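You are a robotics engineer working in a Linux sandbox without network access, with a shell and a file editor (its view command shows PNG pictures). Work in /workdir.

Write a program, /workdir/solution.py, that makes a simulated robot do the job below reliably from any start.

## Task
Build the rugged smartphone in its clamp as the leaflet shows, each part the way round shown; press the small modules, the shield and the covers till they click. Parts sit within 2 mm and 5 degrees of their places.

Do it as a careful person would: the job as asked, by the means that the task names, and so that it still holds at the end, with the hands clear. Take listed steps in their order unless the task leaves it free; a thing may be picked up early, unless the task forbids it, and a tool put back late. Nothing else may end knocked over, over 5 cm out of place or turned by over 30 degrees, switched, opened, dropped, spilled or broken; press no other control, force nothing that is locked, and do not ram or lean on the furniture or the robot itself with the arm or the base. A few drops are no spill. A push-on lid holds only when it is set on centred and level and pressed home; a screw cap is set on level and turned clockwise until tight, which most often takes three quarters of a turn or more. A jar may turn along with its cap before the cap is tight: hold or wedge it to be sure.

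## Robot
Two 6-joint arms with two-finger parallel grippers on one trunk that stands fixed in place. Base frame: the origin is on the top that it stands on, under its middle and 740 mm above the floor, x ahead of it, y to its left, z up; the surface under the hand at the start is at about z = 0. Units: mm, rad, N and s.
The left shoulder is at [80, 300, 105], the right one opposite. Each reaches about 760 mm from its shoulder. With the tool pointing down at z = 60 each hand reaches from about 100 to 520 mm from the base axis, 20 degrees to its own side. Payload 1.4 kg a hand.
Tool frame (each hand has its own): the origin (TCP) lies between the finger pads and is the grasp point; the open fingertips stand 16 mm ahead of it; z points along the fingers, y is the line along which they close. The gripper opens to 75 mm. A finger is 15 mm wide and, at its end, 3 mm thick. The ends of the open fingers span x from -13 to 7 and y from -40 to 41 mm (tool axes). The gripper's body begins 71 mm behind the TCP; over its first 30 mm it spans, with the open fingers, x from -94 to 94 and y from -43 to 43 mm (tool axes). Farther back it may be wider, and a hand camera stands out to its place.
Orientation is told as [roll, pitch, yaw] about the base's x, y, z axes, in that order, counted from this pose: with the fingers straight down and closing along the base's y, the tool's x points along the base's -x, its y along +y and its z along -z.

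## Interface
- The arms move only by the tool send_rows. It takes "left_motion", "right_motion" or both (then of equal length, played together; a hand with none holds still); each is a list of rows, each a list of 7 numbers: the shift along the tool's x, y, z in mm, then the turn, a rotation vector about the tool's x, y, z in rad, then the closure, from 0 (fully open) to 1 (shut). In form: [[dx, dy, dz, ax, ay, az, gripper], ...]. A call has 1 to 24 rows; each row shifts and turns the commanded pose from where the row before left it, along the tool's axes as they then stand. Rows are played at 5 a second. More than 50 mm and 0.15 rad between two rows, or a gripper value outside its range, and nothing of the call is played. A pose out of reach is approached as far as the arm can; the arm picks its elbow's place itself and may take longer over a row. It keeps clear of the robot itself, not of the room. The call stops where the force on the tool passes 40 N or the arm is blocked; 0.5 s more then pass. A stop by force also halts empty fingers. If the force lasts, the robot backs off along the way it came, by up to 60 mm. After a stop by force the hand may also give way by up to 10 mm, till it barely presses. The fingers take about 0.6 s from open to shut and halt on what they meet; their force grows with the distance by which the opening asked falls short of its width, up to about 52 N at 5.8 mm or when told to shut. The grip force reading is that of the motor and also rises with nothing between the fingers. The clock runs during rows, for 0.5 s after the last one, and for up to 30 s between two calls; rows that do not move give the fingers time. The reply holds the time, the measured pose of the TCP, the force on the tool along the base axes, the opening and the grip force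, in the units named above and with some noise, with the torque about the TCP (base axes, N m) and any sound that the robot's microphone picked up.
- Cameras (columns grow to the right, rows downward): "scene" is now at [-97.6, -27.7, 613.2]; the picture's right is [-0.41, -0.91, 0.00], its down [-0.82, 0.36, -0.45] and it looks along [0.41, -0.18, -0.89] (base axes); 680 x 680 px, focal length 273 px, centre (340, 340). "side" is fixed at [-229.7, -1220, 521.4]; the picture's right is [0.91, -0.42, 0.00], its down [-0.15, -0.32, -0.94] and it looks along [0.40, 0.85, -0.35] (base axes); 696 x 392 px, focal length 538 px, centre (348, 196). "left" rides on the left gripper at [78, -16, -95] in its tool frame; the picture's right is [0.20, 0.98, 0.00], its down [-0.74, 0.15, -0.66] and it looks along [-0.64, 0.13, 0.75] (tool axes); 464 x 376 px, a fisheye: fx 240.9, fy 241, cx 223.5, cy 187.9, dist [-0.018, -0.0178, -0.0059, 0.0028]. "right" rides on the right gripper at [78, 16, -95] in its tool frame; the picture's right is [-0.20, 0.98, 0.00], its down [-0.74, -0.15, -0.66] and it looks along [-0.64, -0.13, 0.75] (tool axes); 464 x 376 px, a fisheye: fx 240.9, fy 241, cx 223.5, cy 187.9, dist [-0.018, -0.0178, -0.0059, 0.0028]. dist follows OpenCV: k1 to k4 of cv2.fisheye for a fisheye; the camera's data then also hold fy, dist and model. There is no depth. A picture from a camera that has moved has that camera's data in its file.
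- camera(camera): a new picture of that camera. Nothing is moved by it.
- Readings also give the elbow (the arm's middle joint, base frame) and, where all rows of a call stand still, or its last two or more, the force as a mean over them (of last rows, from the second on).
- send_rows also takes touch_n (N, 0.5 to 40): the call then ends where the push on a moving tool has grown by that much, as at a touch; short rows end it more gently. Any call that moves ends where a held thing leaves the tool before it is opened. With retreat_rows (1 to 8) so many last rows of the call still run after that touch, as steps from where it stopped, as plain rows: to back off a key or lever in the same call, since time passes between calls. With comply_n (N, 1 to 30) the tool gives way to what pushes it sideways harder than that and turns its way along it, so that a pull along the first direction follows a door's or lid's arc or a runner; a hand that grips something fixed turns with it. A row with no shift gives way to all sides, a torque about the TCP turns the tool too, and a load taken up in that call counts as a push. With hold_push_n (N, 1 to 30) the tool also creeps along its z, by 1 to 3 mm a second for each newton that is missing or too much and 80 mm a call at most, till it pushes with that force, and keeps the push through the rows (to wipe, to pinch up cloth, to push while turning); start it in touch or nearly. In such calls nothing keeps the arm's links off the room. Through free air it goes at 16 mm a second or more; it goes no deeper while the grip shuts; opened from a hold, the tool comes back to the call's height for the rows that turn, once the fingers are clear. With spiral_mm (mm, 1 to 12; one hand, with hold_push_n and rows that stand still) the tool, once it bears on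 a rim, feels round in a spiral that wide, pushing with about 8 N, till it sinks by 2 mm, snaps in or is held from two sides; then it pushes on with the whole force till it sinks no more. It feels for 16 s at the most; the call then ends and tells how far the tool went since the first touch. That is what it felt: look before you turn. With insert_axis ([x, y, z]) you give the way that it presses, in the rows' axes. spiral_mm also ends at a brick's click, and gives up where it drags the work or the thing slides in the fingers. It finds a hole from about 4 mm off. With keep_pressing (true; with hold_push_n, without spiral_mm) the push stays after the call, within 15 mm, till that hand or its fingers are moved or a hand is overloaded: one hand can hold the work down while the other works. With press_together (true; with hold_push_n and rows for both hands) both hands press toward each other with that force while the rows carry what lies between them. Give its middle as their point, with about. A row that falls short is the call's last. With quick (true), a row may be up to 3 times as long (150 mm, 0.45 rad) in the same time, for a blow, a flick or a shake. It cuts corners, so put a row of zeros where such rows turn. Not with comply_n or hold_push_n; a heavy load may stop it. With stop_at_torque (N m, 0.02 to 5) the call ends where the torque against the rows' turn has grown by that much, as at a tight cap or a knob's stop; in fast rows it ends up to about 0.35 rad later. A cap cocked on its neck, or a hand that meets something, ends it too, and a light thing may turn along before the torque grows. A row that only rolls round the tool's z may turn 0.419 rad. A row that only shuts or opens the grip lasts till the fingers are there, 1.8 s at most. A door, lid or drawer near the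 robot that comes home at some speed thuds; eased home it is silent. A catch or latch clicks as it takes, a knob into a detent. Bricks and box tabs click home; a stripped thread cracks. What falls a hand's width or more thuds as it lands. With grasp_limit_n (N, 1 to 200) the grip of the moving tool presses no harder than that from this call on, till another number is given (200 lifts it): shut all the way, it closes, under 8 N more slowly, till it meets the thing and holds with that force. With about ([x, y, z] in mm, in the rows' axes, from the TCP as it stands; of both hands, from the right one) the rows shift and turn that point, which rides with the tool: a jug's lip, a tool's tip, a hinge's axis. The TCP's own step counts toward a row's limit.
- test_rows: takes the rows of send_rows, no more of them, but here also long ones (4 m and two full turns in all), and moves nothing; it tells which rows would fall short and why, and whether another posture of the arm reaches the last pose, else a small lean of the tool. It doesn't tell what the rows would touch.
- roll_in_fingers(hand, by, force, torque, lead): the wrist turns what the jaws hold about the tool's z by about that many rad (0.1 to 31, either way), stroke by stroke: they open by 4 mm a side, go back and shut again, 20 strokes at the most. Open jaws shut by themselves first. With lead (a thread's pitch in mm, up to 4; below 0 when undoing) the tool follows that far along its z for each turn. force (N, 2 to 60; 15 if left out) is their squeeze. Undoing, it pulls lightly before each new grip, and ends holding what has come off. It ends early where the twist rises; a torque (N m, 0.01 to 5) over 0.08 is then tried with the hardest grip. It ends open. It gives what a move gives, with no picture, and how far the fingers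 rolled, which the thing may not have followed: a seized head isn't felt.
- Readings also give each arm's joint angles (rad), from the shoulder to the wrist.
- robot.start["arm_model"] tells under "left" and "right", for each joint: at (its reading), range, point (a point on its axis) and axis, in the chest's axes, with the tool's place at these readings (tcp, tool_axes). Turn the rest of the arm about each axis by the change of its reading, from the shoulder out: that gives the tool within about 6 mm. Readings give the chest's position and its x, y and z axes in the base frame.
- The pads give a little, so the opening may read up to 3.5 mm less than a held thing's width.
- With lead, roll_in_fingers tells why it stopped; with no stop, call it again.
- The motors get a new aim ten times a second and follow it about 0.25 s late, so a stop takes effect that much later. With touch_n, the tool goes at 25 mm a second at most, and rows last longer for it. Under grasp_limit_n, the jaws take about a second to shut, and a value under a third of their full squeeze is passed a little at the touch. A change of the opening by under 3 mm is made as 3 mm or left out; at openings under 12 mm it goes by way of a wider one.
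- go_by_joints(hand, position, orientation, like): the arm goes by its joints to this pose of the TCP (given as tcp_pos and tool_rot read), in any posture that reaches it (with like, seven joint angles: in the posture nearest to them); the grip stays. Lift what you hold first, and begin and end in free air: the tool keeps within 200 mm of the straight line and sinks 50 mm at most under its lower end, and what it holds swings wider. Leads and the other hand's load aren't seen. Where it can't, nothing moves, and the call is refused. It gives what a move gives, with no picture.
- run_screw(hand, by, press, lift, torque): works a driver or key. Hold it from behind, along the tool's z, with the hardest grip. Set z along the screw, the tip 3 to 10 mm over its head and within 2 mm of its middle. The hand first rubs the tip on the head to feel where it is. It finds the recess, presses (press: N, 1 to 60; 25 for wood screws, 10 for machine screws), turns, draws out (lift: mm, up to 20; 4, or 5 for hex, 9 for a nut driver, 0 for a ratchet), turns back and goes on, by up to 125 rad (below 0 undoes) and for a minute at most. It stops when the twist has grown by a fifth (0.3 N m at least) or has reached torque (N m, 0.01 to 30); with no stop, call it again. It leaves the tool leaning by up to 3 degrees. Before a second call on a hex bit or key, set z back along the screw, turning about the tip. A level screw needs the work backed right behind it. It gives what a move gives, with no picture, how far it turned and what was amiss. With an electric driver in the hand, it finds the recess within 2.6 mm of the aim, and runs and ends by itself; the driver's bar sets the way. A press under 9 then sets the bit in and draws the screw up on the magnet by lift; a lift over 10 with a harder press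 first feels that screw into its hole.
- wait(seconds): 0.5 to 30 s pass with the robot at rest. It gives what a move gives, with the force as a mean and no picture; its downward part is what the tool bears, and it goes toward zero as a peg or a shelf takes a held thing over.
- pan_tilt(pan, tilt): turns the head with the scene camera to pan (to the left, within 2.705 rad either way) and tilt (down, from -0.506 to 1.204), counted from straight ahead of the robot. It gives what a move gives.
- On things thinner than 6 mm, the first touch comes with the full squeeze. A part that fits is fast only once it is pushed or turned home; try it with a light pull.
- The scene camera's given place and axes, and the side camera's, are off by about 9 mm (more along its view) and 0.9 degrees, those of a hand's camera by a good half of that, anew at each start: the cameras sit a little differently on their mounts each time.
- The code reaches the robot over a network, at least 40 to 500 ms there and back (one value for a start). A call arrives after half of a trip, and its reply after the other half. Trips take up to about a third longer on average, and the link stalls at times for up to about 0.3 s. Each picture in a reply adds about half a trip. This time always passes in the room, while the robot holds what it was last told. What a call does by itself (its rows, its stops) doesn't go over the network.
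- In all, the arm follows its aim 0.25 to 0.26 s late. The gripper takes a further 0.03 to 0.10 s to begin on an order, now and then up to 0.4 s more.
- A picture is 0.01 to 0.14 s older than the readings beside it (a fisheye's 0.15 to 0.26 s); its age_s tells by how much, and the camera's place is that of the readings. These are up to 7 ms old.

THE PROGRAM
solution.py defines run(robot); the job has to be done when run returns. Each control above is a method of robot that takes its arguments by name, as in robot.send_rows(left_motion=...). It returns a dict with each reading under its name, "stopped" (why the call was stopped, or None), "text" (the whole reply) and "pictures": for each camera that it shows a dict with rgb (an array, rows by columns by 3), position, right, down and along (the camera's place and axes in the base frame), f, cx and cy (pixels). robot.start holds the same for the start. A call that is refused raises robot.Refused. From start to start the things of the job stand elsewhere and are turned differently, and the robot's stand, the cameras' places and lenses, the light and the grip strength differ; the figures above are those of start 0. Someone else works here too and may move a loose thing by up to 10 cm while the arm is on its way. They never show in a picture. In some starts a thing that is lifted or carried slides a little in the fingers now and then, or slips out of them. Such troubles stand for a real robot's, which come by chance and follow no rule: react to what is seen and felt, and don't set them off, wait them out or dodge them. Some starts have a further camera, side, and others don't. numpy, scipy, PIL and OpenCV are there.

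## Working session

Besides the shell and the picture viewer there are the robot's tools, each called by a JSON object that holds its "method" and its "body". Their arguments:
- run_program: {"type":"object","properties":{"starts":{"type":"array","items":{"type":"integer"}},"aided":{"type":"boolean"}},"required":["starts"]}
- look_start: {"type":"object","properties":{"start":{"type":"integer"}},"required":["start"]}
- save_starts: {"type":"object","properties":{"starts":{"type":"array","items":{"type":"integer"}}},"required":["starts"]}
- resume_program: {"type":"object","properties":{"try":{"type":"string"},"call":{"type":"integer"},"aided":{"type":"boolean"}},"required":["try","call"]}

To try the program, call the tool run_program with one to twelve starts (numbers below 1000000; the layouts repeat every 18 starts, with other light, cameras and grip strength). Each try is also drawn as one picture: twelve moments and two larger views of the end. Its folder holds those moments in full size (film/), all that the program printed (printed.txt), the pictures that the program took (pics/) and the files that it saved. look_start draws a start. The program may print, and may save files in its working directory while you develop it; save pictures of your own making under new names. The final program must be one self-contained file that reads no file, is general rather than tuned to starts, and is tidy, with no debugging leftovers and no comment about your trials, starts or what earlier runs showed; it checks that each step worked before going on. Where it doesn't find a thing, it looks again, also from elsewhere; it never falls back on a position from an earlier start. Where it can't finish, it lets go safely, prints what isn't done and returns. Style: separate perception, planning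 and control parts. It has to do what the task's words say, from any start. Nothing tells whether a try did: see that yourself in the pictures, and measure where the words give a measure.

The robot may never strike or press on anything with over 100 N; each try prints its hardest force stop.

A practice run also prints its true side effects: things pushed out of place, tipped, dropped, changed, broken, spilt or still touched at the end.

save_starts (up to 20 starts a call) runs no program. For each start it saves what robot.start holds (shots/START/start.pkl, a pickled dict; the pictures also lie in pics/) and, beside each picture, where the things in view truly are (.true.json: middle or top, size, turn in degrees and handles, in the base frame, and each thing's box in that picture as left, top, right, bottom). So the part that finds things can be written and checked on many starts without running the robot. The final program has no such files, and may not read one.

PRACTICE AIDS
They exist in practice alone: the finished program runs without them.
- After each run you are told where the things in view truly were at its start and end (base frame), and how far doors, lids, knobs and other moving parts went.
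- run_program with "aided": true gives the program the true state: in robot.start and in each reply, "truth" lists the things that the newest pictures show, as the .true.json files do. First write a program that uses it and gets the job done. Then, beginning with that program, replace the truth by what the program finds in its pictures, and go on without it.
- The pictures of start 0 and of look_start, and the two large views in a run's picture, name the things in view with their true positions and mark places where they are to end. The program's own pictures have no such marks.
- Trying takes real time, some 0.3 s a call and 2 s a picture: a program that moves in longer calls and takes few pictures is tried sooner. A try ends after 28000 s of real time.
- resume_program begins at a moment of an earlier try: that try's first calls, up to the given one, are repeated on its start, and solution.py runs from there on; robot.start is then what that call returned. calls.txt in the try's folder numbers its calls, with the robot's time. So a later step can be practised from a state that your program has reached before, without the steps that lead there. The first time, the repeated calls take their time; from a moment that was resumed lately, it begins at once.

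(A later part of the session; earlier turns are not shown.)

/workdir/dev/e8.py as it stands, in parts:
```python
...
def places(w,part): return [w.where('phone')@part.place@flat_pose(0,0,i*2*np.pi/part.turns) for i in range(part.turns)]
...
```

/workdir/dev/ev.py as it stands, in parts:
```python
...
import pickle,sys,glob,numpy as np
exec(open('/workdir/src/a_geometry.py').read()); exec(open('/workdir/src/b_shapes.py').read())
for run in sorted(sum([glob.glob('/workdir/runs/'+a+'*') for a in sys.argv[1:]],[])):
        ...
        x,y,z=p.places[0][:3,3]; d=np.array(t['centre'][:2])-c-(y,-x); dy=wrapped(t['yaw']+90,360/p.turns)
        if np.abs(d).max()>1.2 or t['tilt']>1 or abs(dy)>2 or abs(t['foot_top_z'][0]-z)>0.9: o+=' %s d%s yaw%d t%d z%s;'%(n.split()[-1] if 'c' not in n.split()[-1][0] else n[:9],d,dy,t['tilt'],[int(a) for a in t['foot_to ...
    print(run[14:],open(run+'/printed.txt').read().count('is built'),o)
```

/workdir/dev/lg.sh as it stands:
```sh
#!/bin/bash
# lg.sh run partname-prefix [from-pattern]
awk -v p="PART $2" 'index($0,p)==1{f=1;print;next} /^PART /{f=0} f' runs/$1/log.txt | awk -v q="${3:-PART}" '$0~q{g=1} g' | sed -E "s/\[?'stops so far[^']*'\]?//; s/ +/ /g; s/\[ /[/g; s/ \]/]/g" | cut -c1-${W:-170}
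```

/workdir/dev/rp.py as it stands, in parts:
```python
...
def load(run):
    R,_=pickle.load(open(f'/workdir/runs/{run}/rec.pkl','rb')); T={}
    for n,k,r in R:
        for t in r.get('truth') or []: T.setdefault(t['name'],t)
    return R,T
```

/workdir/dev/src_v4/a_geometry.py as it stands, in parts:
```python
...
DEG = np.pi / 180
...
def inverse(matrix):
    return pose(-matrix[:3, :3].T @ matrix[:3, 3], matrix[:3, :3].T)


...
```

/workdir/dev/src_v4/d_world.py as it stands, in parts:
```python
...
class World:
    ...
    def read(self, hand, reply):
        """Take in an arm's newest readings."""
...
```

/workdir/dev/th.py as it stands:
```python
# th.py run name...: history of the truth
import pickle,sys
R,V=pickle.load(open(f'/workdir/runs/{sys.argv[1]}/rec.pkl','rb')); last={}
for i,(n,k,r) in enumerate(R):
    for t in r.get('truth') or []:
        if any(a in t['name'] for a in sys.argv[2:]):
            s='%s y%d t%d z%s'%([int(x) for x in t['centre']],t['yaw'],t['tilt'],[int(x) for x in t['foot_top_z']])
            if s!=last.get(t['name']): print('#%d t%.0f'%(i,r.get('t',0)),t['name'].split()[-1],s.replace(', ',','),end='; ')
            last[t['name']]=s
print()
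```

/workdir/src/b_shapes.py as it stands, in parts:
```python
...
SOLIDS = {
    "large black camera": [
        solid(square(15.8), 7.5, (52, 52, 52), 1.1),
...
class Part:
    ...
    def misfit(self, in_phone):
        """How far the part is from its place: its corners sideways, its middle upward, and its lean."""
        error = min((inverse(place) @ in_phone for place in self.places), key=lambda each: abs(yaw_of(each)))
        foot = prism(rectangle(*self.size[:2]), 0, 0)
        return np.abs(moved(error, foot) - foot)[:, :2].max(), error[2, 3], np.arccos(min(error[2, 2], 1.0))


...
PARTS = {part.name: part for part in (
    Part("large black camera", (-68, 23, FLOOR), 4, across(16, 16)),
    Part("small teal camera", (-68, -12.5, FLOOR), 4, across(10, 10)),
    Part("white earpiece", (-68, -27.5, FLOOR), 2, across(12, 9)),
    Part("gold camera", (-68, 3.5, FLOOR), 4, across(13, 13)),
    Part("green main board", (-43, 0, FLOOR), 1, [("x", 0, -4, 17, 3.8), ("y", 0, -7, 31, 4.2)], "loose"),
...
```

```bash
cd /workdir && sed -n '1322,1345p;1925,1950p' runs/022*43/log.txt | grep -v "fit \|taken" | cut -c1-170; python - <<'E'
import pickle,glob,numpy as np
np.set_printoptions(precision=1,suppress=True)
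# after each spiral: readings before/after relax
rows=[]
for run in sorted(glob.glob('/workdir/runs/02[02]*')):
    R,V=pickle.load(open(run+'/rec.pkl','rb'))
    for i,(n,k,r) in enumerate(R[:-2]):
        if n=='send_rows' and 'spiral_mm' in k and R[i+1][0]=='go_by_joints':
            h='left' if 'left_motion' in k else 'right'
            r2=R[i+1][2]
            rows.append([r[h+'_contact_force'][2],r2[h+'_contact_force'][2],*(np.array(r2[h+'_tcp_pos'])-r[h+'_tcp_pos']), np.hypot(*r[h+'_contact_force'][:2]),np.hypot(*r2[h+'_contact_force'][:2])])
rows=np.array(rows); print(len(rows)); print(np.percentile(rows,[0,5,25,50,75,95,100],axis=0))
E
```

```text
  r t614.1 n2 [0. 0. 0.] spiral_mm tip [308.67 -277.71 19.93] F (-2.60 -1.70 9.30) gap 14.00   
look right blue charging module #410
bear
  r t617.6 n2 [0. -0.52 13.99] tip [309.23 -278.89 20.4] F (-1.10 0.20 10.80) gap 14.00   
  r t618.5 n2 [0. -0.52 13.99] tip [308.95 -278.01 19.64] F (-3.10 -3.20 22.20) gap 14.00   
  r t619.5 n2 [0. -0.41 11.19] tip [306.82 -277.47 15.89] F (-4.40 -4.70 30.00) gap 14.00  HEARD snap 
  r t620.5 n2 [0. 1.45 -39.17] tip [308.56 -278.24 22.57] F (-2.60 -0.70 0.50) gap 14.00  HEARD pop 
  r t621.2 n1 [-0.2 0.22 -12.91] tip [307.78 -277.25 29.49] F (2.80 -1.30 -1.80) gap 14.00   
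look right blue charging module #416
bear
  r t900.7 n2 [0.76 0.42 13.97] tip [312.9 -255.03 20.6] F (1.20 0.70 9.00) gap 14.80   
  r t901.7 n2 [0.76 0.42 13.97] tip [312.61 -255.02 19.28] F (2.00 0.40 19.30) gap 14.80   
  r t902.6 n2 [0.76 0.42 13.97] tip [311.18 -255.11 17.62] F (0.20 1.10 27.40) gap 14.80   
  r t903.4 n1 [0.25 0.14 4.57] tip [310.66 -255.31 17.11] F (1.00 0.20 30.40) gap 14.80  HEARD snap 
  r t904.5 n3 [-2.51 -1.4 -46.49] tip [312.78 -255.31 25.63] F (-2.60 -0.40 -0.20) gap 14.80  HEARD pop 
  r t905.8 n1 [0. 0. 0.] tip [312.71 -255.33 25.24] F (-2.70 -0.30 0.20) gap 23.80   
  r t906.8 n2 [-1.47 -1.61 -22.87] tip [312.04 -255.4 43.69] F (1.70 -0.20 -1.80) gap 23.80   
look right yellow card reader #597
297
[[-2.4 -2.8 -2.5 -2.7 -0.4  0.   0.1]
 [-1.1 -1.4 -1.4 -1.2 -0.1  0.4  0.3]
 [ 0.  -0.7 -0.6 -0.4  0.   0.9  0.7]
 [ 9.1 -0.1 -0.1  0.   1.   1.7  1.2]
 [10.3  0.5  0.1  0.2  1.5  3.2  2.2]
 [11.6  1.3  0.5  0.9  2.4  5.5  4.5]
 [12.7  2.7  1.8  2.1  3.2  8.5  7. ]]
```

```bash
cd /workdir && W=150 dev/lg.sh 022_start29 "yellow" | grep -v "fit \|taken" | head -70
```

```text
PART yellow card reader
direct 0.44
 r t771.4 n24 [256.28 -285.95 -99.05] tip [266.8 -440.98 120.01] F (-0.30 0.40 -0.20) gap 14.00 
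 r t772.4 n2 [0. 0. 0.] tip [266.85 -441. 120.12] F (0.50 0.60 -1.50) gap 14.00 
MOVE yellow card reader (left y 0) -0.12 place
 l t776.1 n15 [-39.25 -367.94 76.7] tip [466.31 115.06 41.87] F (-1.20 0.50 0.20) gap 28.10 
look left yellow card reader #523
inspect yellow card reader ((0.68 0.81 1.00 1.00)) (0.77 0.00)
 l t777.5 n2 [1.61 -0.72 27.21] tip [466.53 113.21 16.34] F (0.00 0.70 1.80) gap 28.10 
look left yellow card reader #525
 l t778.7 n1 [1.12 0.56 4.96] tip [465.48 114.06 9.7] F (0.70 0.30 0.20) gap 28.10 
 l t779.5 n1 [0.41 -0.41 6.14] tip [465.46 114.63 2.87] F (-1.10 -0.20 0.90) gap 28.10 
look left yellow card reader #528
 l t781.3 n1 [0.57 -0.34 9.74] tip [465.63 114.24 1.11] F (3.50 -1.10 5.10) gap 28.10 
touch 0.99
 l t782.1 n1 [-0.57 0.34 -9.74] tip [464.69 114.88 1.18] F (-6.50 1.80 0.20) gap 28.10 
 l t782.9 n1 [-0.91 -1.36 -2.3] tip [466.24 114.02 2.54] F (-2.20 1.50 -0.40) gap 28.10 
 l t783.7 n1 [0.15 0. -0.84] tip [466.41 113.79 2.64] F (-1.20 0.20 0.10) gap 28.10 
 l t784.5 n1 [0.14 0.17 -0.61] tip [465.52 112.86 1.57] F (4.50 -1.50 -1.10) gap 28.10 
 l t785.3 n1 [-0.65 0.34 -1.12] tip [465.95 113.11 3.66] F (-3.90 2.20 -1.60) gap 28.10 
 l t786.7 n1 [0. 0. 0.] tip [466.03 112.85 5.52] F (1.40 -0.50 -0.10) gap 15.00 
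look left yellow card reader #536
grip yellow card reader [-0.17 -0.26 2.15] -1.00
 l t788.7 n1 [0. 0. 0.] tip [466.02 113.24 5.67] F (0.70 0.10 0.70) gap 28.10 
look left yellow card reader #538
 l t789.9 n1 [0.04 0.26 2.26] tip [466.59 113.08 5.08] F (0.10 -0.20 0.20) gap 28.10 
 l t790.7 n1 [0.22 0.47 1.19] tip [466.01 113.51 3.54] F (-0.40 0.40 0.40) gap 28.10 
 l t791.9 n1 [0. 0. 0.] tip [465.37 113.89 3.12] F (-3.90 2.30 -1.30) gap 15.00 
look left yellow card reader #542
grip yellow card reader [-0.25 -0.4 -0.39] -1.00
 l t793.9 n2 [-0.57 0.66 -21.73] tip [463.48 114.66 18.25] F (-6.40 2.20 -2.60) gap 15.00 
look left yellow card reader #544
 l t799.7 n24 [35.9 -101.07 -37.82] tip [386.44 13.35 59.75] F (-1.60 1.30 -0.40) gap 15.00 
 l t801.7 n7 [-16.37 -20.85 24.02] tip [367.66 -10.7 40.34] F (2.20 -1.60 0.40) gap 15.00 
look left yellow card reader #547
room 2.56 65.66
 l t803.0 n1 [-1.62 -1.47 7.24] tip [365.26 -12.1 32.95] F (4.00 -2.40 0.50) gap 15.00 
 l t803.9 n1 [-0.49 0.98 0.47] tip [366.02 -12.66 32.46] F (-1.10 0.90 -0.40) gap 15.00 
look left yellow card reader #550
 l t805.1 n1 [0.61 0.63 5.88] tip [366.64 -14.44 29.46] F (0.40 -0.30 -0.20) gap 15.00 
 l t806.0 n1 [1.5 -0.15 2.23] tip [365.97 -14.52 27.8] F (1.00 -0.30 0.30) gap 15.00 
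 l t806.8 n1 [1.14 0.27 0.72] tip [366.08 -14.21 26.46] F (-0.30 -1.50 0.00) gap 15.00 
 l t807.6 n1 [0.78 0.2 -0.09] tip [366.38 -13.08 26.25] F (1.90 -2.10 -0.40) gap 15.00 
look left yellow card reader #555
 l t812.8 n2 [0. 0. 0.] spiral_mm tip [366.23 -13.02 22.85] F (0.60 0.70 -0.60) gap 15.00 STOP it sank and bears again, or is held from two sides; the
look left yellow card reader #558
bear
 l t815.1 n2 [1.63 0.68 13.89] tip [366.97 -13.67 21.24] F (3.70 -2.40 7.40) gap 15.10 
 l t816.1 n2 [1.63 0.68 13.89] tip [367.12 -13.32 20.88] F (2.40 -1.10 11.40) gap 15.10 HEARD snap 
 l t817.2 n2 [-3.27 -1.36 -27.78] tip [366.92 -13.07 22.08] F (-4.80 5.60 -3.80) gap 15.10 
 l t818.5 n1 [0. 0. 0.] tip [366.5 -14.31 25.97] F (0.30 -0.10 0.80) gap 21.10 HEARD pop, pop 
 l t819.5 n2 [-3.04 -0.12 -21.89] tip [365.4 -13.23 41.82] F (-1.00 0.80 -0.20) gap 21.10 
look left yellow card reader #564
press (left y 0) -0.12
 l t821.6 n1 [0. 0. 0.] tip [365.99 -13.43 43.] F (1.10 -1.10 0.60) gap 0.00 
 l t822.5 n1 [1.5 1.01 9.79] tip [366.02 -13.27 35.33] F (-2.10 1.60 0.10) gap 0.00 
 l t823.5 n1 [0.41 0.7 1.75] tip [366.78 -13.59 34.48] F (-3.90 3.70 -0.50) gap 0.00 
look left yellow card reader #568
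 l t824.7 n1 [1.75 0.21 7.24] tip [366.6 -13.27 29.] F (0.50 -0.60 0.30) gap 0.00 
bear
 l t825.7 n2 [1.28 0.98 13.91] tip [366.44 -13.08 24.99] F (2.80 -3.30 8.10) gap 0.00 
 l t826.7 n2 [1.28 0.98 13.91] tip [366.46 -13.08 24.51] F (2.40 -3.40 12.30) gap 0.00 
 l t827.7 n2 [1.28 0.98 13.91] tip [366.65 -13.26 24.26] F (-0.40 0.40 15.10) gap 0.00 
 l t828.7 n2 [1.28 0.98 13.91] tip [366.77 -12.9 23.92] F (-1.10 -0.80 21.00) gap 0.00 
 l t829.8 n2 [1.16 0.9 12.64] tip [366.85 -12.97 23.6] F (-3.00 0.80 25.40) gap 0.00 
 l t830.6 n1 [0.65 0.5 7.08] tip [366.9 -12.9 23.27] F (-3.60 1.40 27.70) gap 0.00 
 l t831.4 n1 [0.38 0.3 4.17] tip [366.62 -12.99 21.8] F (-5.00 2.70 28.30) gap 0.00 
 l t832.2 n1 [0.36 0.28 3.97] tip [366.07 -12.38 19.55] F (-4.30 1.40 29.40) gap 0.00 
 l t833.1 n1 [0.36 0.28 3.97] tip [365.25 -11.5 17.87] F (-3.50 2.60 31.90) gap 0.00 
 l t834.7 n5 [-8.02 -6.2 -87.47] tip [366.42 -13.28 32.7] F (-3.80 3.10 -0.70) gap 0.00 
```

```bash
cd /workdir && W=150 dev/lg.sh 022_start29 "copper" | grep -v "fit \|taken" | tail -22;  W=150 dev/lg.sh 022_start50 "copper" | grep -v "fit \|taken" | tail -22; python dev/th.py 022_start50 green | tail -8
```

```text
look left copper shield #294
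 l t443.3 n1 [0.67 -0.19 0.65] tip [372.12 78.22 31.72] F (6.30 -3.40 0.40) gap 19.70 
 l t444.1 n1 [0.61 -0.06 0.09] tip [369.69 77.93 29.41] F (2.10 0.00 0.40) gap 19.70 
 l t444.9 n1 [-1.06 0.25 -1.4] tip [369.49 77.93 29.61] F (0.30 -0.20 0.00) gap 19.70 
 l t445.9 n1 [-1.1 0.25 -1.2] tip [371.47 76.73 31.81] F (7.20 -3.80 0.70) gap 19.70 
 l t446.7 n1 [0.05 0.84 0.13] tip [371.14 77.17 31.63] F (1.10 -0.10 -0.60) gap 19.70 
 l t447.5 n1 [-0.15 0.6 0.02] tip [371.11 77.24 31.68] F (1.10 0.80 -0.30) gap 19.70 
 l t448.3 n1 [-0.17 0.56 0.05] tip [370.84 77.85 32.81] F (3.10 -2.90 0.10) gap 19.70 
 l t449.1 n1 [-0.33 0.19 0.73] tip [371.28 77.79 32.79] F (0.30 -0.80 -0.40) gap 19.70 
 l t449.9 n1 [-0.07 0.22 0.71] tip [372.3 78.56 32.67] F (0.00 -1.10 0.60) gap 19.70 
 l t450.7 n1 [0.51 -0.29 0.63] tip [371.3 79.23 30.99] F (1.90 -0.20 0.40) gap 19.70 
 l t451.6 n1 [-0.1 -0.63 -0.37] tip [370.98 79.55 30.92] F (-0.20 0.40 -1.50) gap 19.70 
 l t452.4 n1 [-0.28 -0.81 -0.42] tip [371.92 78.8 31.79] F (-5.50 2.80 -0.70) gap 19.70 
 l t470.4 n2 [0. 0. 0.] spiral_mm tip [372.3 77. 23.8] F (-1.60 1.40 10.20) gap 19.70 
look left copper shield #309
bear
 l t472.9 n2 [-1.05 0.07 13.96] tip [371.46 78.82 23.74] F (4.40 -2.80 9.10) gap 19.70 
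 l t473.9 n2 [-1.05 0.07 13.96] tip [371.58 78.76 22.29] F (3.30 -0.70 14.30) gap 19.70 HEARD snap 
 l t475.0 n2 [2.1 -0.14 -27.92] tip [372.9 77.9 29.49] F (-6.50 3.80 -1.30) gap 19.70 
 l t476.0 n1 [0. 0. 0.] tip [372.89 77.89 24.06] F (-1.40 0.10 -0.40) gap 28.70 
 l t477.0 n2 [1.13 0.31 -20.32] tip [371.58 78.67 39.66] F (-0.20 -0.30 -1.10) gap 28.70 
look left copper shield #315
look left copper shield #252
 l t446.0 n12 [-121.1 -82.38 -24.17] tip [315.07 85.44 47.8] F (0.60 -0.10 1.10) gap 19.80 
look left copper shield #254
room 1.98 80.12
 l t447.5 n1 [1.51 -1.73 10.98] tip [312.13 84.7 33.27] F (2.10 -0.60 -0.10) gap 19.80 
 l t448.3 n1 [-1.35 -0.32 -2.9] tip [312.44 84.51 34.48] F (-2.20 2.10 -2.50) gap 19.80 
 l t449.1 n1 [-0.86 -0.14 -1.56] tip [313.77 83.9 38.07] F (-1.00 1.30 -0.80) gap 19.80 
look left copper shield #258
 l t450.6 n1 [0.5 0.64 7.24] tip [314.52 83.02 34.29] F (-1.30 0.70 0.20) gap 19.80 
 l t451.4 n1 [0.59 0.88 2.64] tip [313.44 84.17 30.97] F (-4.20 3.60 -0.70) gap 19.80 
look left copper shield #261
 l t452.8 n1 [-0.31 0.56 0.65] tip [313.62 83.86 31.03] F (-0.30 0.70 -0.70) gap 19.80 
 l t470.4 n2 [0. 0. 0.] spiral_mm tip [314.33 84.3 20.83] F (-6.30 1.50 8.50) gap 19.80 
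look left copper shield #265
bear
 l t472.9 n2 [-0.36 -0.07 14.] tip [312.65 83.73 21.37] F (2.20 -1.70 9.20) gap 19.80 
 l t473.9 n2 [-0.36 -0.07 14.] tip [312.5 83.28 20.74] F (1.00 0.20 15.70) gap 19.80 
 l t474.9 n2 [-0.36 -0.07 14.] tip [312.06 83.7 17.4] F (1.50 0.50 21.90) gap 20.10 HEARD snap 
 l t476.1 n3 [1.09 0.21 -41.99] tip [311.74 84.25 19.71] F (-3.60 1.80 -4.80) gap 20.10 
 l t477.1 n1 [0. 0. 0.] tip [312.6 84.5 20.07] F (-1.60 1.10 -0.20) gap 23.90 
 l t477.9 n1 [1.94 -0.23 -19.44] tip [311.44 85.15 37.67] F (4.00 -2.40 -0.70) gap 23.90 
look left copper shield #272
#0 t0 board [397,30,4] y8 t0 z[0,7]; #218 t388 board [397,30,5] y8 t0 z[1,8]; #220 t390 board [396,31,20] y7 t1 z[16,23]; #222 t395 board [326,95,44] y-90 t2 z[40,48]; #224 t397 board [325,94,33] y-90 t2 z[29,37]; #226 t398 board [325,93,26] y-90 t1 z[22,30]; #228 t417 board [325,93,22] y-90 t0 z[18,25]; #263 t470 board [323,93,21] y-90 t1 z[17,25]; 
```

```bash
cd /workdir && W=190 dev/lg.sh 022_start50 "orange" | grep -v "fit \|taken" | grep -A200 -m1 "^bear" | grep -E "HEARD|STOP|SETBACK|misfit|MOVE|press|bear|spiral|grip"; python - <<'E'
import pickle,glob,re,collections
C=collections.Counter()
for run in sorted(glob.glob('/workdir/runs/02[02]*')+glob.glob('/workdir/runs/019*')):
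    R,V=pickle.load(open(run+'/rec.pkl','rb'))
    s=' '.join(str(r.get('heard')) for n,k,r in R)
    for n,k,r in R:
        if r.get('heard'): C[n,str(r['heard'])]+=1
    print(run[14:],s.count('snap'),s.count('pop'),open(run+'/printed.txt').read().count('is built'),end=' | ')
print(); print(C)
E
```

```text
bear
 r t1161.9 n2 [2.19 -1.11 13.78] tip [317.81 37.43 28.22] F (2.60 3.00 12.90) gap 17.10 HEARD snap 
 r t1162.9 n2 [-4.38 2.21 -27.57] tip [317.54 37.19 30.51] F (-1.00 -2.60 -3.60) gap 17.10 HEARD pop 
SETBACK the orange battery door did not go in
 r t1168.7 n24 [107.13 46.7 -3.25] tip [264.28 20.34 61.11] F (-0.40 0.20 0.90) gap 0.00 STOP the held thing left the tool; the commanded pose is now the 
SETBACK the orange battery door slipped out of the fingers
press (right y 0) -0.12
bear
press (right x 3) -0.12
bear
MOVE orange battery door (left x 3) 0.00 place
grip orange battery door [-0.07 -0.33 -1.84] -0.90
grip orange battery door [-0.09 -0.47 -0.55] -0.90
 l t1249.9 n6 [-0.42 0.21 -5.04] tip [318.16 36.97 44.65] F (4.20 -2.60 -0.80) gap 17.10 HEARD pop 
 l t1283.1 n2 [0. 0. 0.] spiral_mm tip [317.1 36.64 28.52] F (2.10 -2.40 8.00) gap 17.10 HEARD snap 
019_start37 13 0 1 | 019_start38 13 0 1 | 019_start40 13 0 1 | 019_start41 0 0 0 | 019_start42 13 0 1 | 020_start29 6 1 0 | 020_start36 13 0 1 | 020_start41 13 0 1 | 020_start43 5 0 0 | 020_start44 13 0 1 | 020_start46 13 0 1 | 020_start48 13 0 1 | 020_start49 13 0 1 | 020_start50 8 0 0 | 020_start51 13 0 1 | 020_start52 10 0 0 | 020_start53 14 1 1 | 022_start29 14 3 1 | 022_start43 15 2 1 | 022_start50 14 2 1 | 
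Counter({('send_rows', 'snap'): 229, ('send_rows', 'pop'): 6, ('go_by_joints', 'pop'): 1, ('send_rows', 'pop, pop'): 1})
```

```bash
cd /workdir && for n in "black camera cover" grey orange copper; do python dev/th.py 022_start50 "$n" | tr ';' '\n' | tail -7 | tr '\n' ';'; echo; echo; done; tail -5 runs/022_start50/calls.txt | cut -c1-200; ls runs/022_start50
```

```text
 #600 t931 cover [325,106,31] y-90 t1 z[23,38]; #601 t931 cover [325,106,31] y-90 t1 z[24,39]; #602 t932 cover [325,105,32] y-90 t1 z[25,40]; #603 t933 cover [324,103,33] y-90 t1 z[26,41]; #605 t935 cover [325,104,33] y-90 t0 z[26,41]; #606 t941 cover [325,104,28] y-90 t0 z[21,35]; ;

 #682 t1072 cover [324,-6,49] y-90 t1 z[41,56]; #684 t1073 cover [325,-6,40] y-90 t1 z[32,47]; #686 t1075 cover [324,-7,33] y-90 t1 z[25,40]; #688 t1077 cover [325,-7,32] y-90 t1 z[25,40]; #690 t1087 cover [325,-7,28] y-91 t0 z[21,35]; #730 t1163 cover [325,-7,28] y-90 t0 z[21,35]; ;

 #809 t1260 door [325,46,36] y-90 t1 z[28,44]; #811 t1261 door [324,46,37] y-90 t1 z[29,45]; #813 t1263 door [325,47,37] y-90 t1 z[29,45]; #814 t1264 door [325,47,38] y-90 t1 z[29,46]; #815 t1264 door [326,47,38] y-90 t1 z[29,46]; #816 t1283 door [325,47,28] y-91 t0 z[21,35]; ;

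 #260 t451 shield [318,93,31] y-90 t2 z[28,35]; #262 t453 shield [318,93,31] y-90 t2 z[27,35]; #263 t470 shield [317,93,26] y-90 t11 z[19,32]; #267 t474 shield [317,93,26] y-90 t10 z[19,32]; #268 t475 shield [316,93,23] y-90 t0 z[20,26]; #270 t477 shield [316,93,23] y-90 t1 z[20,26]; ;

817 1283.9 s go_by_joints
818 1284.9 s send_rows
819 1285.9 s send_rows
820 1286.0 s camera
821 1291.0 s send_rows
calls.txt
film
film.png
log.txt
pics
printed.txt
rec.pkl
solution.py
```

```bash
cd /workdir && cat > dev/shl.py <<'E'
# shl.py part runs: the true pose of a part before/after each spiral, with grip side
import pickle,sys,glob,re,numpy as np
exec(open('/workdir/src/a_geometry.py').read()); exec(open('/workdir/src/b_shapes.py').read())
name=[n for n in PARTS if sys.argv[1] in n][0]; p=PARTS[name]
for run in sorted(sum([glob.glob('/workdir/runs/'+a+'*') for a in sys.argv[2:]],[])):
    try: R,V=pickle.load(open(run+'/rec.pkl','rb'))
    except Exception: continue
    T={}; o=''; c=None
    moves=re.findall(r'MOVE %s \((\w)\w+ (\w) \d\) (\S+) place'%name,open(run+'/log.txt').read())
    def f(t,q):
        x,y,z=q.places[0][:3,3]; d=np.array(t['centre'][:2])-c-(y,-x)
        return '(%d,%d t%d z%d-%d)'%(-d[1],d[0],t['tilt'],t['foot_top_z'][0]-z,t['foot_top_z'][1]-z)
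    for n,k,r in R:
        before=T.get(name)
        for t in r.get('truth') or []: T[t['name']]=t
        if c is None and 'large black camera' in T and 20<T['large black camera']['centre'][2]<24 and 'spiral_mm' in k: c=np.round((np.array(T['large black camera']['centre'][:2])-(23,68)-(25,0))/50)*50+(25,0)
        if 'spiral_mm' in k and c is not None and before and before['centre'][2]>24 and before['foot_top_z'][0]>p.places[0][2,3]+1.5 and before['foot_top_z'][0]<45:
            o+=' %s>%s%s'%(f(before,p),f(T[name],p),'*' if 'snap' in str(r.get('heard')) else '')
            if p.base: o+='B'+f(T[p.base],PARTS[p.base])
    if o: print(run[14:].replace('_start','_'),' '.join(a+b+t for a,b,t in moves[:3]),o[:260])
E
python dev/shl.py shield 017 018 019 020 022
```

```text
018_39 ly0.00  (0,0 t2 z7-14)>(0,0 t3 z-1-7)B(0,0 t0 z0-7)
018_45 rx0.00  (0,-1 t0 z8-14)>(-1,0 t0 z1-7)B(0,0 t0 z0-7)
018_47 lx0.00  (0,0 t0 z7-13)>(0,-1 t1 z1-7)*B(0,-1 t1 z0-9)
019_37 lx0.00 lx0.00  (1,-1 t0 z7-13)>(2,0 t2 z4-11)B(0,0 t0 z0-7) (0,2 t5 z4-12)>(0,0 t8 z-1-10)B(0,0 t0 z0-7) (1,1 t4 z4-12)>(1,2 t5 z4-12)B(0,0 t0 z0-7) (0,0 t4 z5-13)>(0,0 t6 z0-9)B(0,0 t0 z0-7) (1,1 t3 z4-12)>(1,2 t3 z4-12)B(0,0 t0 z0-7) (0,-1 t1 z7-13)>(1,0 t2 z0-7)B(0,0 t0 
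019_38 lx0.00  (1,-1 t0 z6-12)>(1,0 t0 z0-7)B(0,0 t0 z0-7)
019_40 lx-0.12  (0,0 t0 z7-14)>(1,1 t1 z0-7)B(0,0 t0 z0-7)
019_42 ry-0.12 lx0.00  (-1,-1 t0 z6-12)>(-2,0 t13 z2-13)B(0,0 t0 z0-7) (2,0 t3 z7-14)>(-1,1 t2 z0-7)B(0,0 t0 z0-7) (1,-1 t3 z7-14)>(-1,1 t3 z0-7)B(0,0 t0 z0-7) (2,0 t3 z7-14)>(-1,1 t1 z0-7)B(0,0 t0 z0-7) (2,-1 t3 z6-14)>(-1,1 t1 z0-7)B(0,0 t0 z0-7) (0,0 t1 z7-14)>(0,0 t1 z0-7)B(0,0
020_29 lx0.00  (0,0 t0 z8-14)>(1,0 t2 z0-7)B(0,0 t0 z0-7)
020_36 lx0.00  (1,-2 t1 z8-15)>(0,0 t2 z0-7)*B(0,0 t2 z1-9)
020_41 ly0.00  (1,0 t1 z7-13)>(0,1 t1 z0-7)B(0,0 t0 z0-7)
020_43 rx0.00 rx0.00 rx0.00  (0,0 t1 z6-13)>(-1,1 t9 z-2-10)B(0,-2 t1 z-1-7) (0,0 t12 z6-20)>(-1,1 t12 z-2-12)B(0,-2 t1 z-1-7) (0,2 t2 z5-13)>(0,4 t7 z-1-10)B(0,-2 t1 z-1-7) (0,2 t9 z3-15)>(-1,3 t8 z0-11)B(0,-2 t1 z-1-7) (0,3 t9 z3-15)>(0,4 t9 z0-11)B(0,-2 t1 z-1-7) (0,0 t1 z5-12)>(0,1 t
020_44 lx-0.62  (0,-1 t2 z6-13)>(1,1 t2 z0-7)B(0,0 t0 z0-7)
020_46 lx0.00  (1,-1 t0 z7-14)>(0,0 t1 z1-7)B(0,0 t0 z0-7)
020_48 ry-0.12  (1,0 t0 z8-14)>(0,1 t0 z1-7)B(0,0 t0 z0-7)
020_49 lx0.00  (1,0 t0 z7-13)>(1,-1 t1 z0-7)B(0,0 t0 z0-7)
020_50 ly0.00 ly0.00  (0,0 t1 z7-14)>(0,1 t1 z0-7)B(0,0 t0 z0-7)
020_51 lx0.00  (0,-1 t1 z7-13)>(1,0 t1 z0-7)B(0,0 t0 z0-7)
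020_52 lx-0.12  (0,0 t1 z7-13)>(0,0 t3 z1-8)*B(0,-1 t3 z0-10)
020_53 lx0.00  (0,0 t1 z7-14)>(1,0 t1 z0-7)B(0,0 t0 z0-7)
022_29 lx0.00  (0,0 t0 z8-14)>(1,0 t1 z0-7)B(0,0 t0 z0-7)
022_43 rx0.00  (0,0 t1 z6-12)>(0,0 t2 z0-7)B(0,0 t0 z0-7)
022_50 lx0.00  (0,0 t2 z6-14)>(0,-1 t11 z-2-11)B(0,-2 t1 z-1-7)
```

```bash
cd /workdir && cat src/f_sight.py
```

```text
# ======================================================================================
# Perception: taking pictures, and measuring the things in them
# ======================================================================================


def on_table(shift, turn):
    """The spread of a thing that lies flat on the table."""
    return np.array([shift, shift, 0.05, 1e-4, 1e-4, turn])


class Sight:
    """Takes pictures and tells the world what they show."""

    def __init__(self, robot, world):
        self.robot, self.world, self.finger_shapes, self.scenery = robot, world, {}, []

    def take(self, camera):
        return Picture(self.robot.camera(camera=camera)["pictures"][camera], camera)

    def shape(self, name):
        if name not in HANDS:
            return SHAPES[name]
        gap = round(self.world.gaps[name], 1)
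        if gap not in self.finger_shapes:
            self.finger_shapes[gap] = Shape(finger_solids(gap), outline_only=True)
        return self.finger_shapes[gap]

    def in_front(self, picture, name, placement=None, slack=0.0, on_top=False):
        """The other things, in the camera's frame, that may show beside or before this one.

        What a hollow part goes over is only its backdrop; so is everything for a part that lies on top."""
        world, camera = self.world, inverse(self.world.camera(picture)[0])
        placement = camera @ world.where(name) if placement is None else placement
        radius = np.linalg.norm(self.shape(name).corners, axis=1).max() + slack
        covering, bodies = name in PARTS and PARTS[name].hollow and world.holder[name], []
        for other in world.things() + [picture.camera] * (picture.camera in HANDS):
            place = camera @ world.where(other)
            reach = radius / np.linalg.norm(placement[:3, 3]) + (
                np.linalg.norm(self.shape(other).corners, axis=1).max() / np.linalg.norm(place[:3, 3]))
            if other != name and np.linalg.norm(unit(place[:3, 3]) - unit(placement[:3, 3])) < reach:
                beneath = other in SHAPES and (on_top or covering and not (other in PARTS and PARTS[other].lid))
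                bodies.append((BACKDROPS[other] if beneath else self.shape(other), place))
        return bodies

    def _noise(self, picture, name, placement):
        """The errors that remain in a fit because a shape is not quite like the real thing.

        On the phone, whose edges get mixed up with a part's own, the part's distance and lean are less sure."""
        eye = inverse(placement)[:3, 3]
        distance, size = np.linalg.norm(eye), np.ptp(self.shape(name).corners[:, :2], axis=0).mean()
        blur, vague = 0.12 * distance / picture.focal[0], 0.002
        if name in PARTS and 10 < (self.world.camera(picture)[0] @ placement)[2, 3] < PARTS[name].places[0][2, 3] + 9:
            vague = 0.016 if PARTS[name].lid else 0.005
        noise = np.diag([blur ** 2] * 3 + [(2 * blur / size) ** 2 + vague ** 2] * 2 + [(2 * blur / size) ** 2])
        noise[:3, :3] += np.outer(eye, eye) * ((2.5 * blur / size) ** 2 + vague ** 2)
        return noise

    def fit(self, picture, name, play=np.zeros(6)):
        """The best fit of a thing near where it is expected; play is the spread by which it may have moved since."""
        expected, covariance = self.world.expect(picture, name)
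        covariance = covariance + np.diag(np.square(play))
        guess, spread, shape = expected, covariance, self.shape(name)
        pixel, size = np.linalg.norm(guess[:3, 3]) / picture.focal[0], np.ptp(shape.corners, axis=0)
        radius, turn = 3 * np.sqrt(np.trace(spread[:3, :3])), 3 * np.sqrt(spread[5, 5])
        others = self.in_front(picture, name, guess, radius)
        if name not in HANDS and max(radius, turn * size.max() / 2) > 5 * pixel:
            cell = max(1.2 * pixel, size.max() / 90)
            step = min(2.5 * cell / size.max(), 0.2)
            turns = np.arange(-(turn // step), turn // step + 1) * step
            height = FLOOR if name == "phone" else size[2] - 1
            guess = search(picture, shape, guess, radius + 2 * cell, turns, cell, height, others)[0][1]
            spread = spread + np.diag(np.square([cell, cell, 0, 0, 0, step]))
        spread = spread + np.diag(np.square([0.3, 0.3, 0.3, 0.003, 0.003, 0.003]))
        if name in HANDS and radius > 8:
            tries = [Fit(picture, shape, shifted(guess, shift), 2 * spread, others, (10, 6, 4, 2, 1.5), 250)
                     for shift in itertools.product((-6, 0, 6), (-6, 0, 6), (-13, 0, 13))]
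            guess = max(tries, key=lambda each: each.support).pose
        fit = Fit(picture, shape, guess, 2 * spread, others, (4, 2, 1.5), 900 if name == "phone" else 500)
        for first in (8, 14, 22) if name == "phone" and radius > 10 else ():
            if fit.support < 0.58:
                reaches = [*np.geomspace(first, 4, first // 3), 3, 2, 1.5]
                fit = max(fit, Fit(picture, shape, guess, 2 * spread, others, reaches, 900), key=lambda each: each.support)
        error, covariance = to_twist(inverse(fit.pose) @ expected), covariance + self._noise(picture, name, fit.pose)
        weight = np.linalg.solve(np.eye(6) + fit.information @ covariance, fit.information)
        error -= np.linalg.solve(fit.information + np.linalg.inv(covariance), fit.pull)
        fit.surprise, fit.play, fit.blind = float(error @ weight @ error), play, radius > 10
        return fit

    def accept(self, picture, name, fit):
        if name not in HANDS:
            self.world.loosen(name, fit.play)
        self.world.update(lambda: self.world.camera(picture), name, fit.pose, fit.information, fit.pull,
                          self._noise(picture, name, fit.pose))

    def measure(self, picture, name, support=0.5, play=np.zeros(6)):
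        """Take in a thing's pose from a picture, if it is found where it is expected."""
        fit = self.fit(picture, name, play)
        good = fit.support >= max(support, 0.42 * fit.blind) and fit.surprise <= 40 and fit.count >= 25
        TRACE(name, fit, good)
        if good:
            self.accept(picture, name, fit)
        return good

    def _locate(self, picture):
        """Measure the phone. It is not to be mistaken, so where a clear fit surprises, the arm is to blame."""
        fit = self.fit(picture, "phone")
        clear = fit.support > 0.55 and fit.count > 400
        TRACE("phone", fit, True)
        if clear and fit.surprise > 20:
            self.world.doubt(picture.camera, fit.surprise > 120)
        elif not clear and (fit.blind or fit.support < 0.4 or fit.surprise > 40 or fit.count < 25):
            return False
        self.accept(picture, "phone", fit)
        return True

    def shows(self, picture, name, within):
        place = self.world.expect(picture, name)[0][:3, 3]
        return np.linalg.norm(place) < within and place[2] > 0 and picture.inside(picture.project(place), 12)

    def likeness(self, picture, name):
        return Likeness(picture, SHAPES[name], self.world.expect(picture, name)[0], self.in_front(picture, name))

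    def lay(self, name):
        """Take it that a part which was let go has come to lie flat on the table."""
        place = self.world.where(name)
        self.world.set(name, flat_pose(*place[:2, 3], yaw_of(place)), on_table(2.5, 0.06))

    def _lay(self, picture, name, fit):
        """Start afresh with a part that was found lying on the table."""
        place = self.world.camera(picture)[0] @ fit.pose
        self.world.set(name, flat_pose(*place[:2, 3], yaw_of(place)), on_table(30, 0.3))
        self.accept(picture, name, fit)

    def _track(self, picture, name):
        """Measure a part that nothing should have moved; one that has gone from the table counts as lost."""
        expected = self.likeness(picture, name)
        if expected.shown < 0.5:
            return False
        if self.measure(picture, name, 0.58):
            return True
        if self.world.holder[name] == "phone" and not PARTS[name].clicks:
            return self.measure(picture, name, 0.65, on_table(1.5, 0.02))
        if self.world.holder[name] is None and expected.shown > 0.9 and expected.filled < 0.35:
            NOTE("lost", name)
            self.world.lost.add(name)
        return False

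    def _follow(self, picture, name, anew):
        """Measure a part in the hand or on the phone, which may have slid.

        The camera always sees a held part alike, so its pictures are only taken in when they show a change."""
        world = self.world
        fit = still = self.fit(picture, name)
        TRACE(name, fit, True)
        for play in (world.play(name, 0.7, 0.04), world.play(name, 2.5, 0.2), np.repeat((1.5, 0.12), 3)):
            if fit.support < 0.75 or fit.surprise > 12:
                other = self.fit(picture, name, play)
                TRACE("  wider", other, True)
                if other.support > fit.support + 0.1 or other.support > fit.support - 0.05 and other.surprise < fit.surprise - 12:
                    fit = other
        if fit.support < (0.3 if fit is still else 0.4) or fit.surprise > 40 or fit.count < 25:
            return False
        if anew or fit is not still or world.holder[name] not in HANDS:
            NOTE("   taken", fit.play, to_twist(inverse(still.pose) @ fit.pose))
            self.accept(picture, name, fit)
        return True

    def _confirm(self, picture, name):
        """Measure a part on the table that was seen a moment ago, though the fingers may hide or shade it."""
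        if self.measure(picture, name, 0.38) or self.measure(picture, name, 0.58, on_table(2.5, 0.12)):
            return True
        faint = self.fit(picture, name)
        shaded = faint.surprise <= 40 and (faint.support > 0.22 or self.likeness(picture, name).filled > 0.8)
        return shaded or self._inspect(picture, name)

    def _inspect(self, picture, name):
        """Measure a part on the table anew, whichever way round it lies."""
        part, (guess, spread) = PARTS[name], self.world.expect(picture, name)
        radius = 5 + 3 * np.sqrt(spread[0, 0] + spread[1, 1])
        fits = fits_near(part, picture, guess, radius, self.in_front(picture, name, guess, radius))
        fit = fits[0]
        NOTE("inspect", name, [(each.score, each.support, each.likeness.clean, each.likeness.shown) for each in fits], apart(fit.pose, guess))
        stayed = np.all(np.less(apart(fit.pose, guess), (4, 0.2)))
        if fit.score < 0.12 or fit.support < (0.35 if stayed else 0.5) or fit.likeness.clean < (0.5 if part.lid else 0.75):
            return False
        if not stayed or not self.measure(picture, name, 0.58):
            self._lay(picture, name, fit)
        return True

    def _recover(self, picture, name):
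        """Find a part near where it was last, though it may have come to lie at a slant on other things."""
        world, camera, fits = self.world, self.world.camera(picture)[0], []
        for height, lean in itertools.product((5, FLOOR + 1, FLOOR + 9), ((0, 0), (0.35, 0), (-0.35, 0), (0, 0.35), (0, -0.35))):
            guess = inverse(camera) @ pose((*world.where(name)[:2, 3], height), rotation((*lean, 0)))
            fits += fits_near(PARTS[name], picture, guess, 50, *(self.in_front(picture, name, guess, 50, on_top) for on_top in (False, True)))
        fit = max(fits, key=lambda each: each.score * each.likeness.shown)
        NOTE("recover", name, fit.score, fit.support, fit.likeness.shown, to_twist(camera @ fit.pose))
        if fit.score < 0.2 or fit.support < 0.5 or fit.likeness.shown < 0.7:
            return False
        world.set(name, inverse(world.where("phone")) @ camera @ fit.pose, [8, 8, 8, 0.2, 0.2, 0.2], "phone")
        self.accept(picture, name, fit)
        return True

    def _discover(self, picture, seen):
        """Find parts in the patches on the table that nothing known explains."""
        world, camera = self.world, self.world.camera(picture)[0]
        names = [name for name in world.things() if name in seen or name == "phone" or world.holder[name]] + [picture.camera]
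        bodies = [(self.shape(name), inverse(camera) @ world.where(name)) for name in names]
        bodies += [(shape, inverse(camera) @ place) for shape, place in self.scenery]
        for point, width, colour in patches(picture, camera, bodies, 400):
            if point[0] < 0 or cast(bodies, unit(moved(inverse(camera), point[None])))[0].any():
                continue
            found = []
            for name, part in PARTS.items():
                if name not in seen and not world.holder.get(name) and may_be(part, picture, width, colour):
                    fit = fits_near(part, picture, inverse(camera) @ flat_pose(*point[:2]), 0.6 * part.radius, bodies)[0]
                    found.append((fit.score * fit.likeness.clean ** 2, name, fit))
            score, name, fit = max(found, key=lambda item: item[0], default=(0, None, None))
            if score > (0.25 if name in world.things() else 0.15) and fit.support > 0.58 and (
                    fit.likeness.clean > (0.65 if PARTS[name].lid else 0.86) and fit.likeness.shown > 0.85 and fit.likeness.free > 0.55):
                if name not in world.things() or apart(camera @ fit.pose, world.where(name))[0] > 4:
                    NOTE("found", name, score, (camera @ fit.pose)[:2, 3], name in world.things())
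                    self._lay(picture, name, fit)
                seen.add(name)
                bodies.append((SHAPES[name], fit.pose))

    def look(self, hand, focus=None, anew=False):
        """Take a picture with a hand's camera and measure all that it shows; gives the names of those things.

        focus is the part at work; with anew, it is measured afresh."""
        world, picture, seen = self.world, self.take(hand), set()
        NOTE("look", hand, focus)
        if self.shows(picture, "phone", 330) and self._locate(picture):
            seen.add("phone")
        if world.gaps[hand] > 3:
            self.measure(picture, hand, 0.3)
        if focus in world.things():
            if world.holder[focus]:
                found = self._follow(picture, focus, anew)
            else:
                found = self._inspect(picture, focus) if anew else self._confirm(picture, focus)
            seen |= {focus} if found else set()
        for name in world.things():
            if name in PARTS and name != focus and self.shows(picture, name, 230 if world.holder[name] else 380):
                seen |= {name} if self._track(picture, name) else set()
        if self.scenery:
            self._discover(picture, seen)
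        if focus in world.lost and self._recover(picture, focus):
            seen.add(focus)
        self.picture = picture
        return seen
```

```bash
cd /workdir && cat > /tmp/bm.py <<'E'
import pickle,sys,glob,re,numpy as np
exec(open('/workdir/src/a_geometry.py').read()); exec(open('/workdir/src/b_shapes.py').read())
for run in sorted(sum([glob.glob('/workdir/runs/'+a+'*') for a in sys.argv[1:]],[])):
    R,V=pickle.load(open(run+'/rec.pkl','rb'))
    last=[j for j,v in enumerate(V) if v[2]=='copper shield']
    if not last: continue
    o=''
    for j in [last[-1]-1,last[-1]]+[k for k in range(last[-1]+1,len(V)) if V[k][2]=='silver battery'][-1:]:
        W=V[j][5]
        o+=' |'
        for n in ('green main board','copper shield'):
            a,b,l=PARTS[n].misfit(inverse(W['phone'])@W[n]); o+=' %s %.1f %4.1f %3.1f'%(n[0],a,b,l/DEG)
    print(run[14:],o)
E
python /tmp/bm.py 019 020 022; grep -E "misfit (copper|green)" runs/022_start50/log.txt | cut -c1-150
```

```text
019_start37  | g 0.4  0.7 0.1 c 0.6  0.8 1.9 | g 0.4  0.7 0.1 c 0.8 -0.1 0.1 | g 0.4  0.7 0.1 c 0.3 -0.1 0.9
019_start38  | g 0.6 -0.5 1.9 c 0.5  0.5 0.4 | g 0.6 -0.5 1.9 c 1.7  0.9 2.6 | g 0.6 -0.6 1.9 c 1.4  1.8 5.8
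019_start40  | g 0.3 -0.3 0.2 c 0.5  0.6 1.5 | g 0.3 -0.3 0.2 c 0.4 -0.1 0.4 | g 0.3 -0.3 0.2 c 0.3 -0.4 0.6
019_start42  | g 0.3 -0.4 1.5 c 0.4  0.5 1.1 | g 0.3 -0.4 1.5 c 0.7 -0.0 0.1 | g 0.3 -0.3 1.5 c 0.7 -0.1 1.0
020_start29  | g 0.6  0.5 0.4 c 0.3  0.4 1.5 | g 0.6  0.5 0.4 c 0.6 -0.1 0.2
020_start36  | g 0.1 -0.4 1.0 c 0.9  5.8 0.1 | g 0.1 -0.4 1.0 c 0.3 -0.1 0.1 | g 0.2 -0.3 1.0 c 0.3 -0.0 0.2
020_start41  | g 0.4 -0.1 0.6 c 0.5  0.9 0.4 | g 0.4 -0.0 0.6 c 0.3 -0.1 0.4 | g 0.5 -0.1 0.6 c 0.6 -0.5 0.8
020_start43  | g 0.2 -1.8 1.6 c 2.0  0.7 3.0 | g 0.2 -1.8 1.6 c 4.4  2.0 4.4
020_start44  | g 0.3 -0.2 0.2 c 2.0  0.3 3.6 | g 0.3 -0.1 0.2 c 0.4 -0.2 0.9 | g 0.3 -0.0 0.2 c 0.2 -0.2 0.5
020_start46  | g 0.4 -0.2 0.8 c 0.5  0.2 1.1 | g 0.4 -0.2 0.8 c 0.4 -0.0 0.1 | g 0.5 -0.1 0.7 c 0.5 -0.1 0.4
020_start48  | g 0.3 -0.2 0.7 c 1.5 -0.1 2.5 | g 0.3 -0.2 0.7 c 0.6 -0.1 0.1 | g 0.3 -0.2 0.7 c 0.5 -0.3 1.1
020_start49  | g 0.5 -0.4 0.6 c 0.5 -0.1 1.4 | g 0.5 -0.4 0.6 c 0.5 -0.1 0.0 | g 0.4 -0.3 0.6 c 0.4 -0.1 0.5
020_start50  | g 0.4 -0.0 0.6 c 0.6  0.3 1.9 | g 0.4 -0.0 0.6 c 0.4 -0.1 0.4
020_start51  | g 0.5 -0.1 0.7 c 0.4  0.6 1.1 | g 0.5 -0.1 0.7 c 0.5 -0.1 0.3 | g 0.5 -0.2 0.7 c 0.4 -0.1 0.3
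020_start52  | g 0.3 -0.1 1.1 c 0.2  7.4 0.1 | g 0.3 -0.1 1.1 c 0.2 -0.0 0.1 | g 0.3 -0.1 1.2 c 0.3 -0.3 1.0
020_start53  | g 0.3 -0.1 1.0 c 0.7  0.3 2.2 | g 0.3 -0.1 1.0 c 0.3 -0.0 0.0 | g 0.3 -0.2 1.0 c 0.4 -0.1 0.5
022_start29  | g 0.3  0.3 0.7 c 0.6 -0.2 1.0 | g 0.3  0.3 0.7 c 0.7  0.2 0.2 | g 0.3  0.3 0.6 c 1.4  0.6 4.2
022_start43  | g 0.3  0.2 1.9 c 0.5  0.5 1.7 | g 0.3  0.1 1.9 c 0.4 -0.1 0.2 | g 0.3  0.2 1.9 c 0.5 -0.4 0.5
022_start50  | g 0.5 -0.5 0.7 c 0.3 -0.8 6.8 | g 0.5 -0.5 0.7 c 3.3  0.0 9.5 | g 0.5 -0.4 0.7 c 2.1 -1.0 2.0
misfit green main board 0.90 -1.04 0.68 TRUE [325.0, 93.0] yaw -90.0 tilt 0 z [18.0, 25.0]
misfit green main board 0.53 -0.79 0.20 TRUE [325.0, 93.0] yaw -90.0 tilt 0 z [18.0, 25.0]
misfit green main board 0.53 -0.79 0.20 TRUE [325.0, 93.0] yaw -90.0 tilt 0 z [18.0, 25.0]
misfit copper shield 0.27 -0.77 6.81 TRUE [317.0, 93.0] yaw -90.0 tilt 11 z [19.0, 32.0]
misfit copper shield 3.33 0.04 9.50 TRUE [316.0, 93.0] yaw -90.0 tilt 1 z [20.0, 26.0]
```

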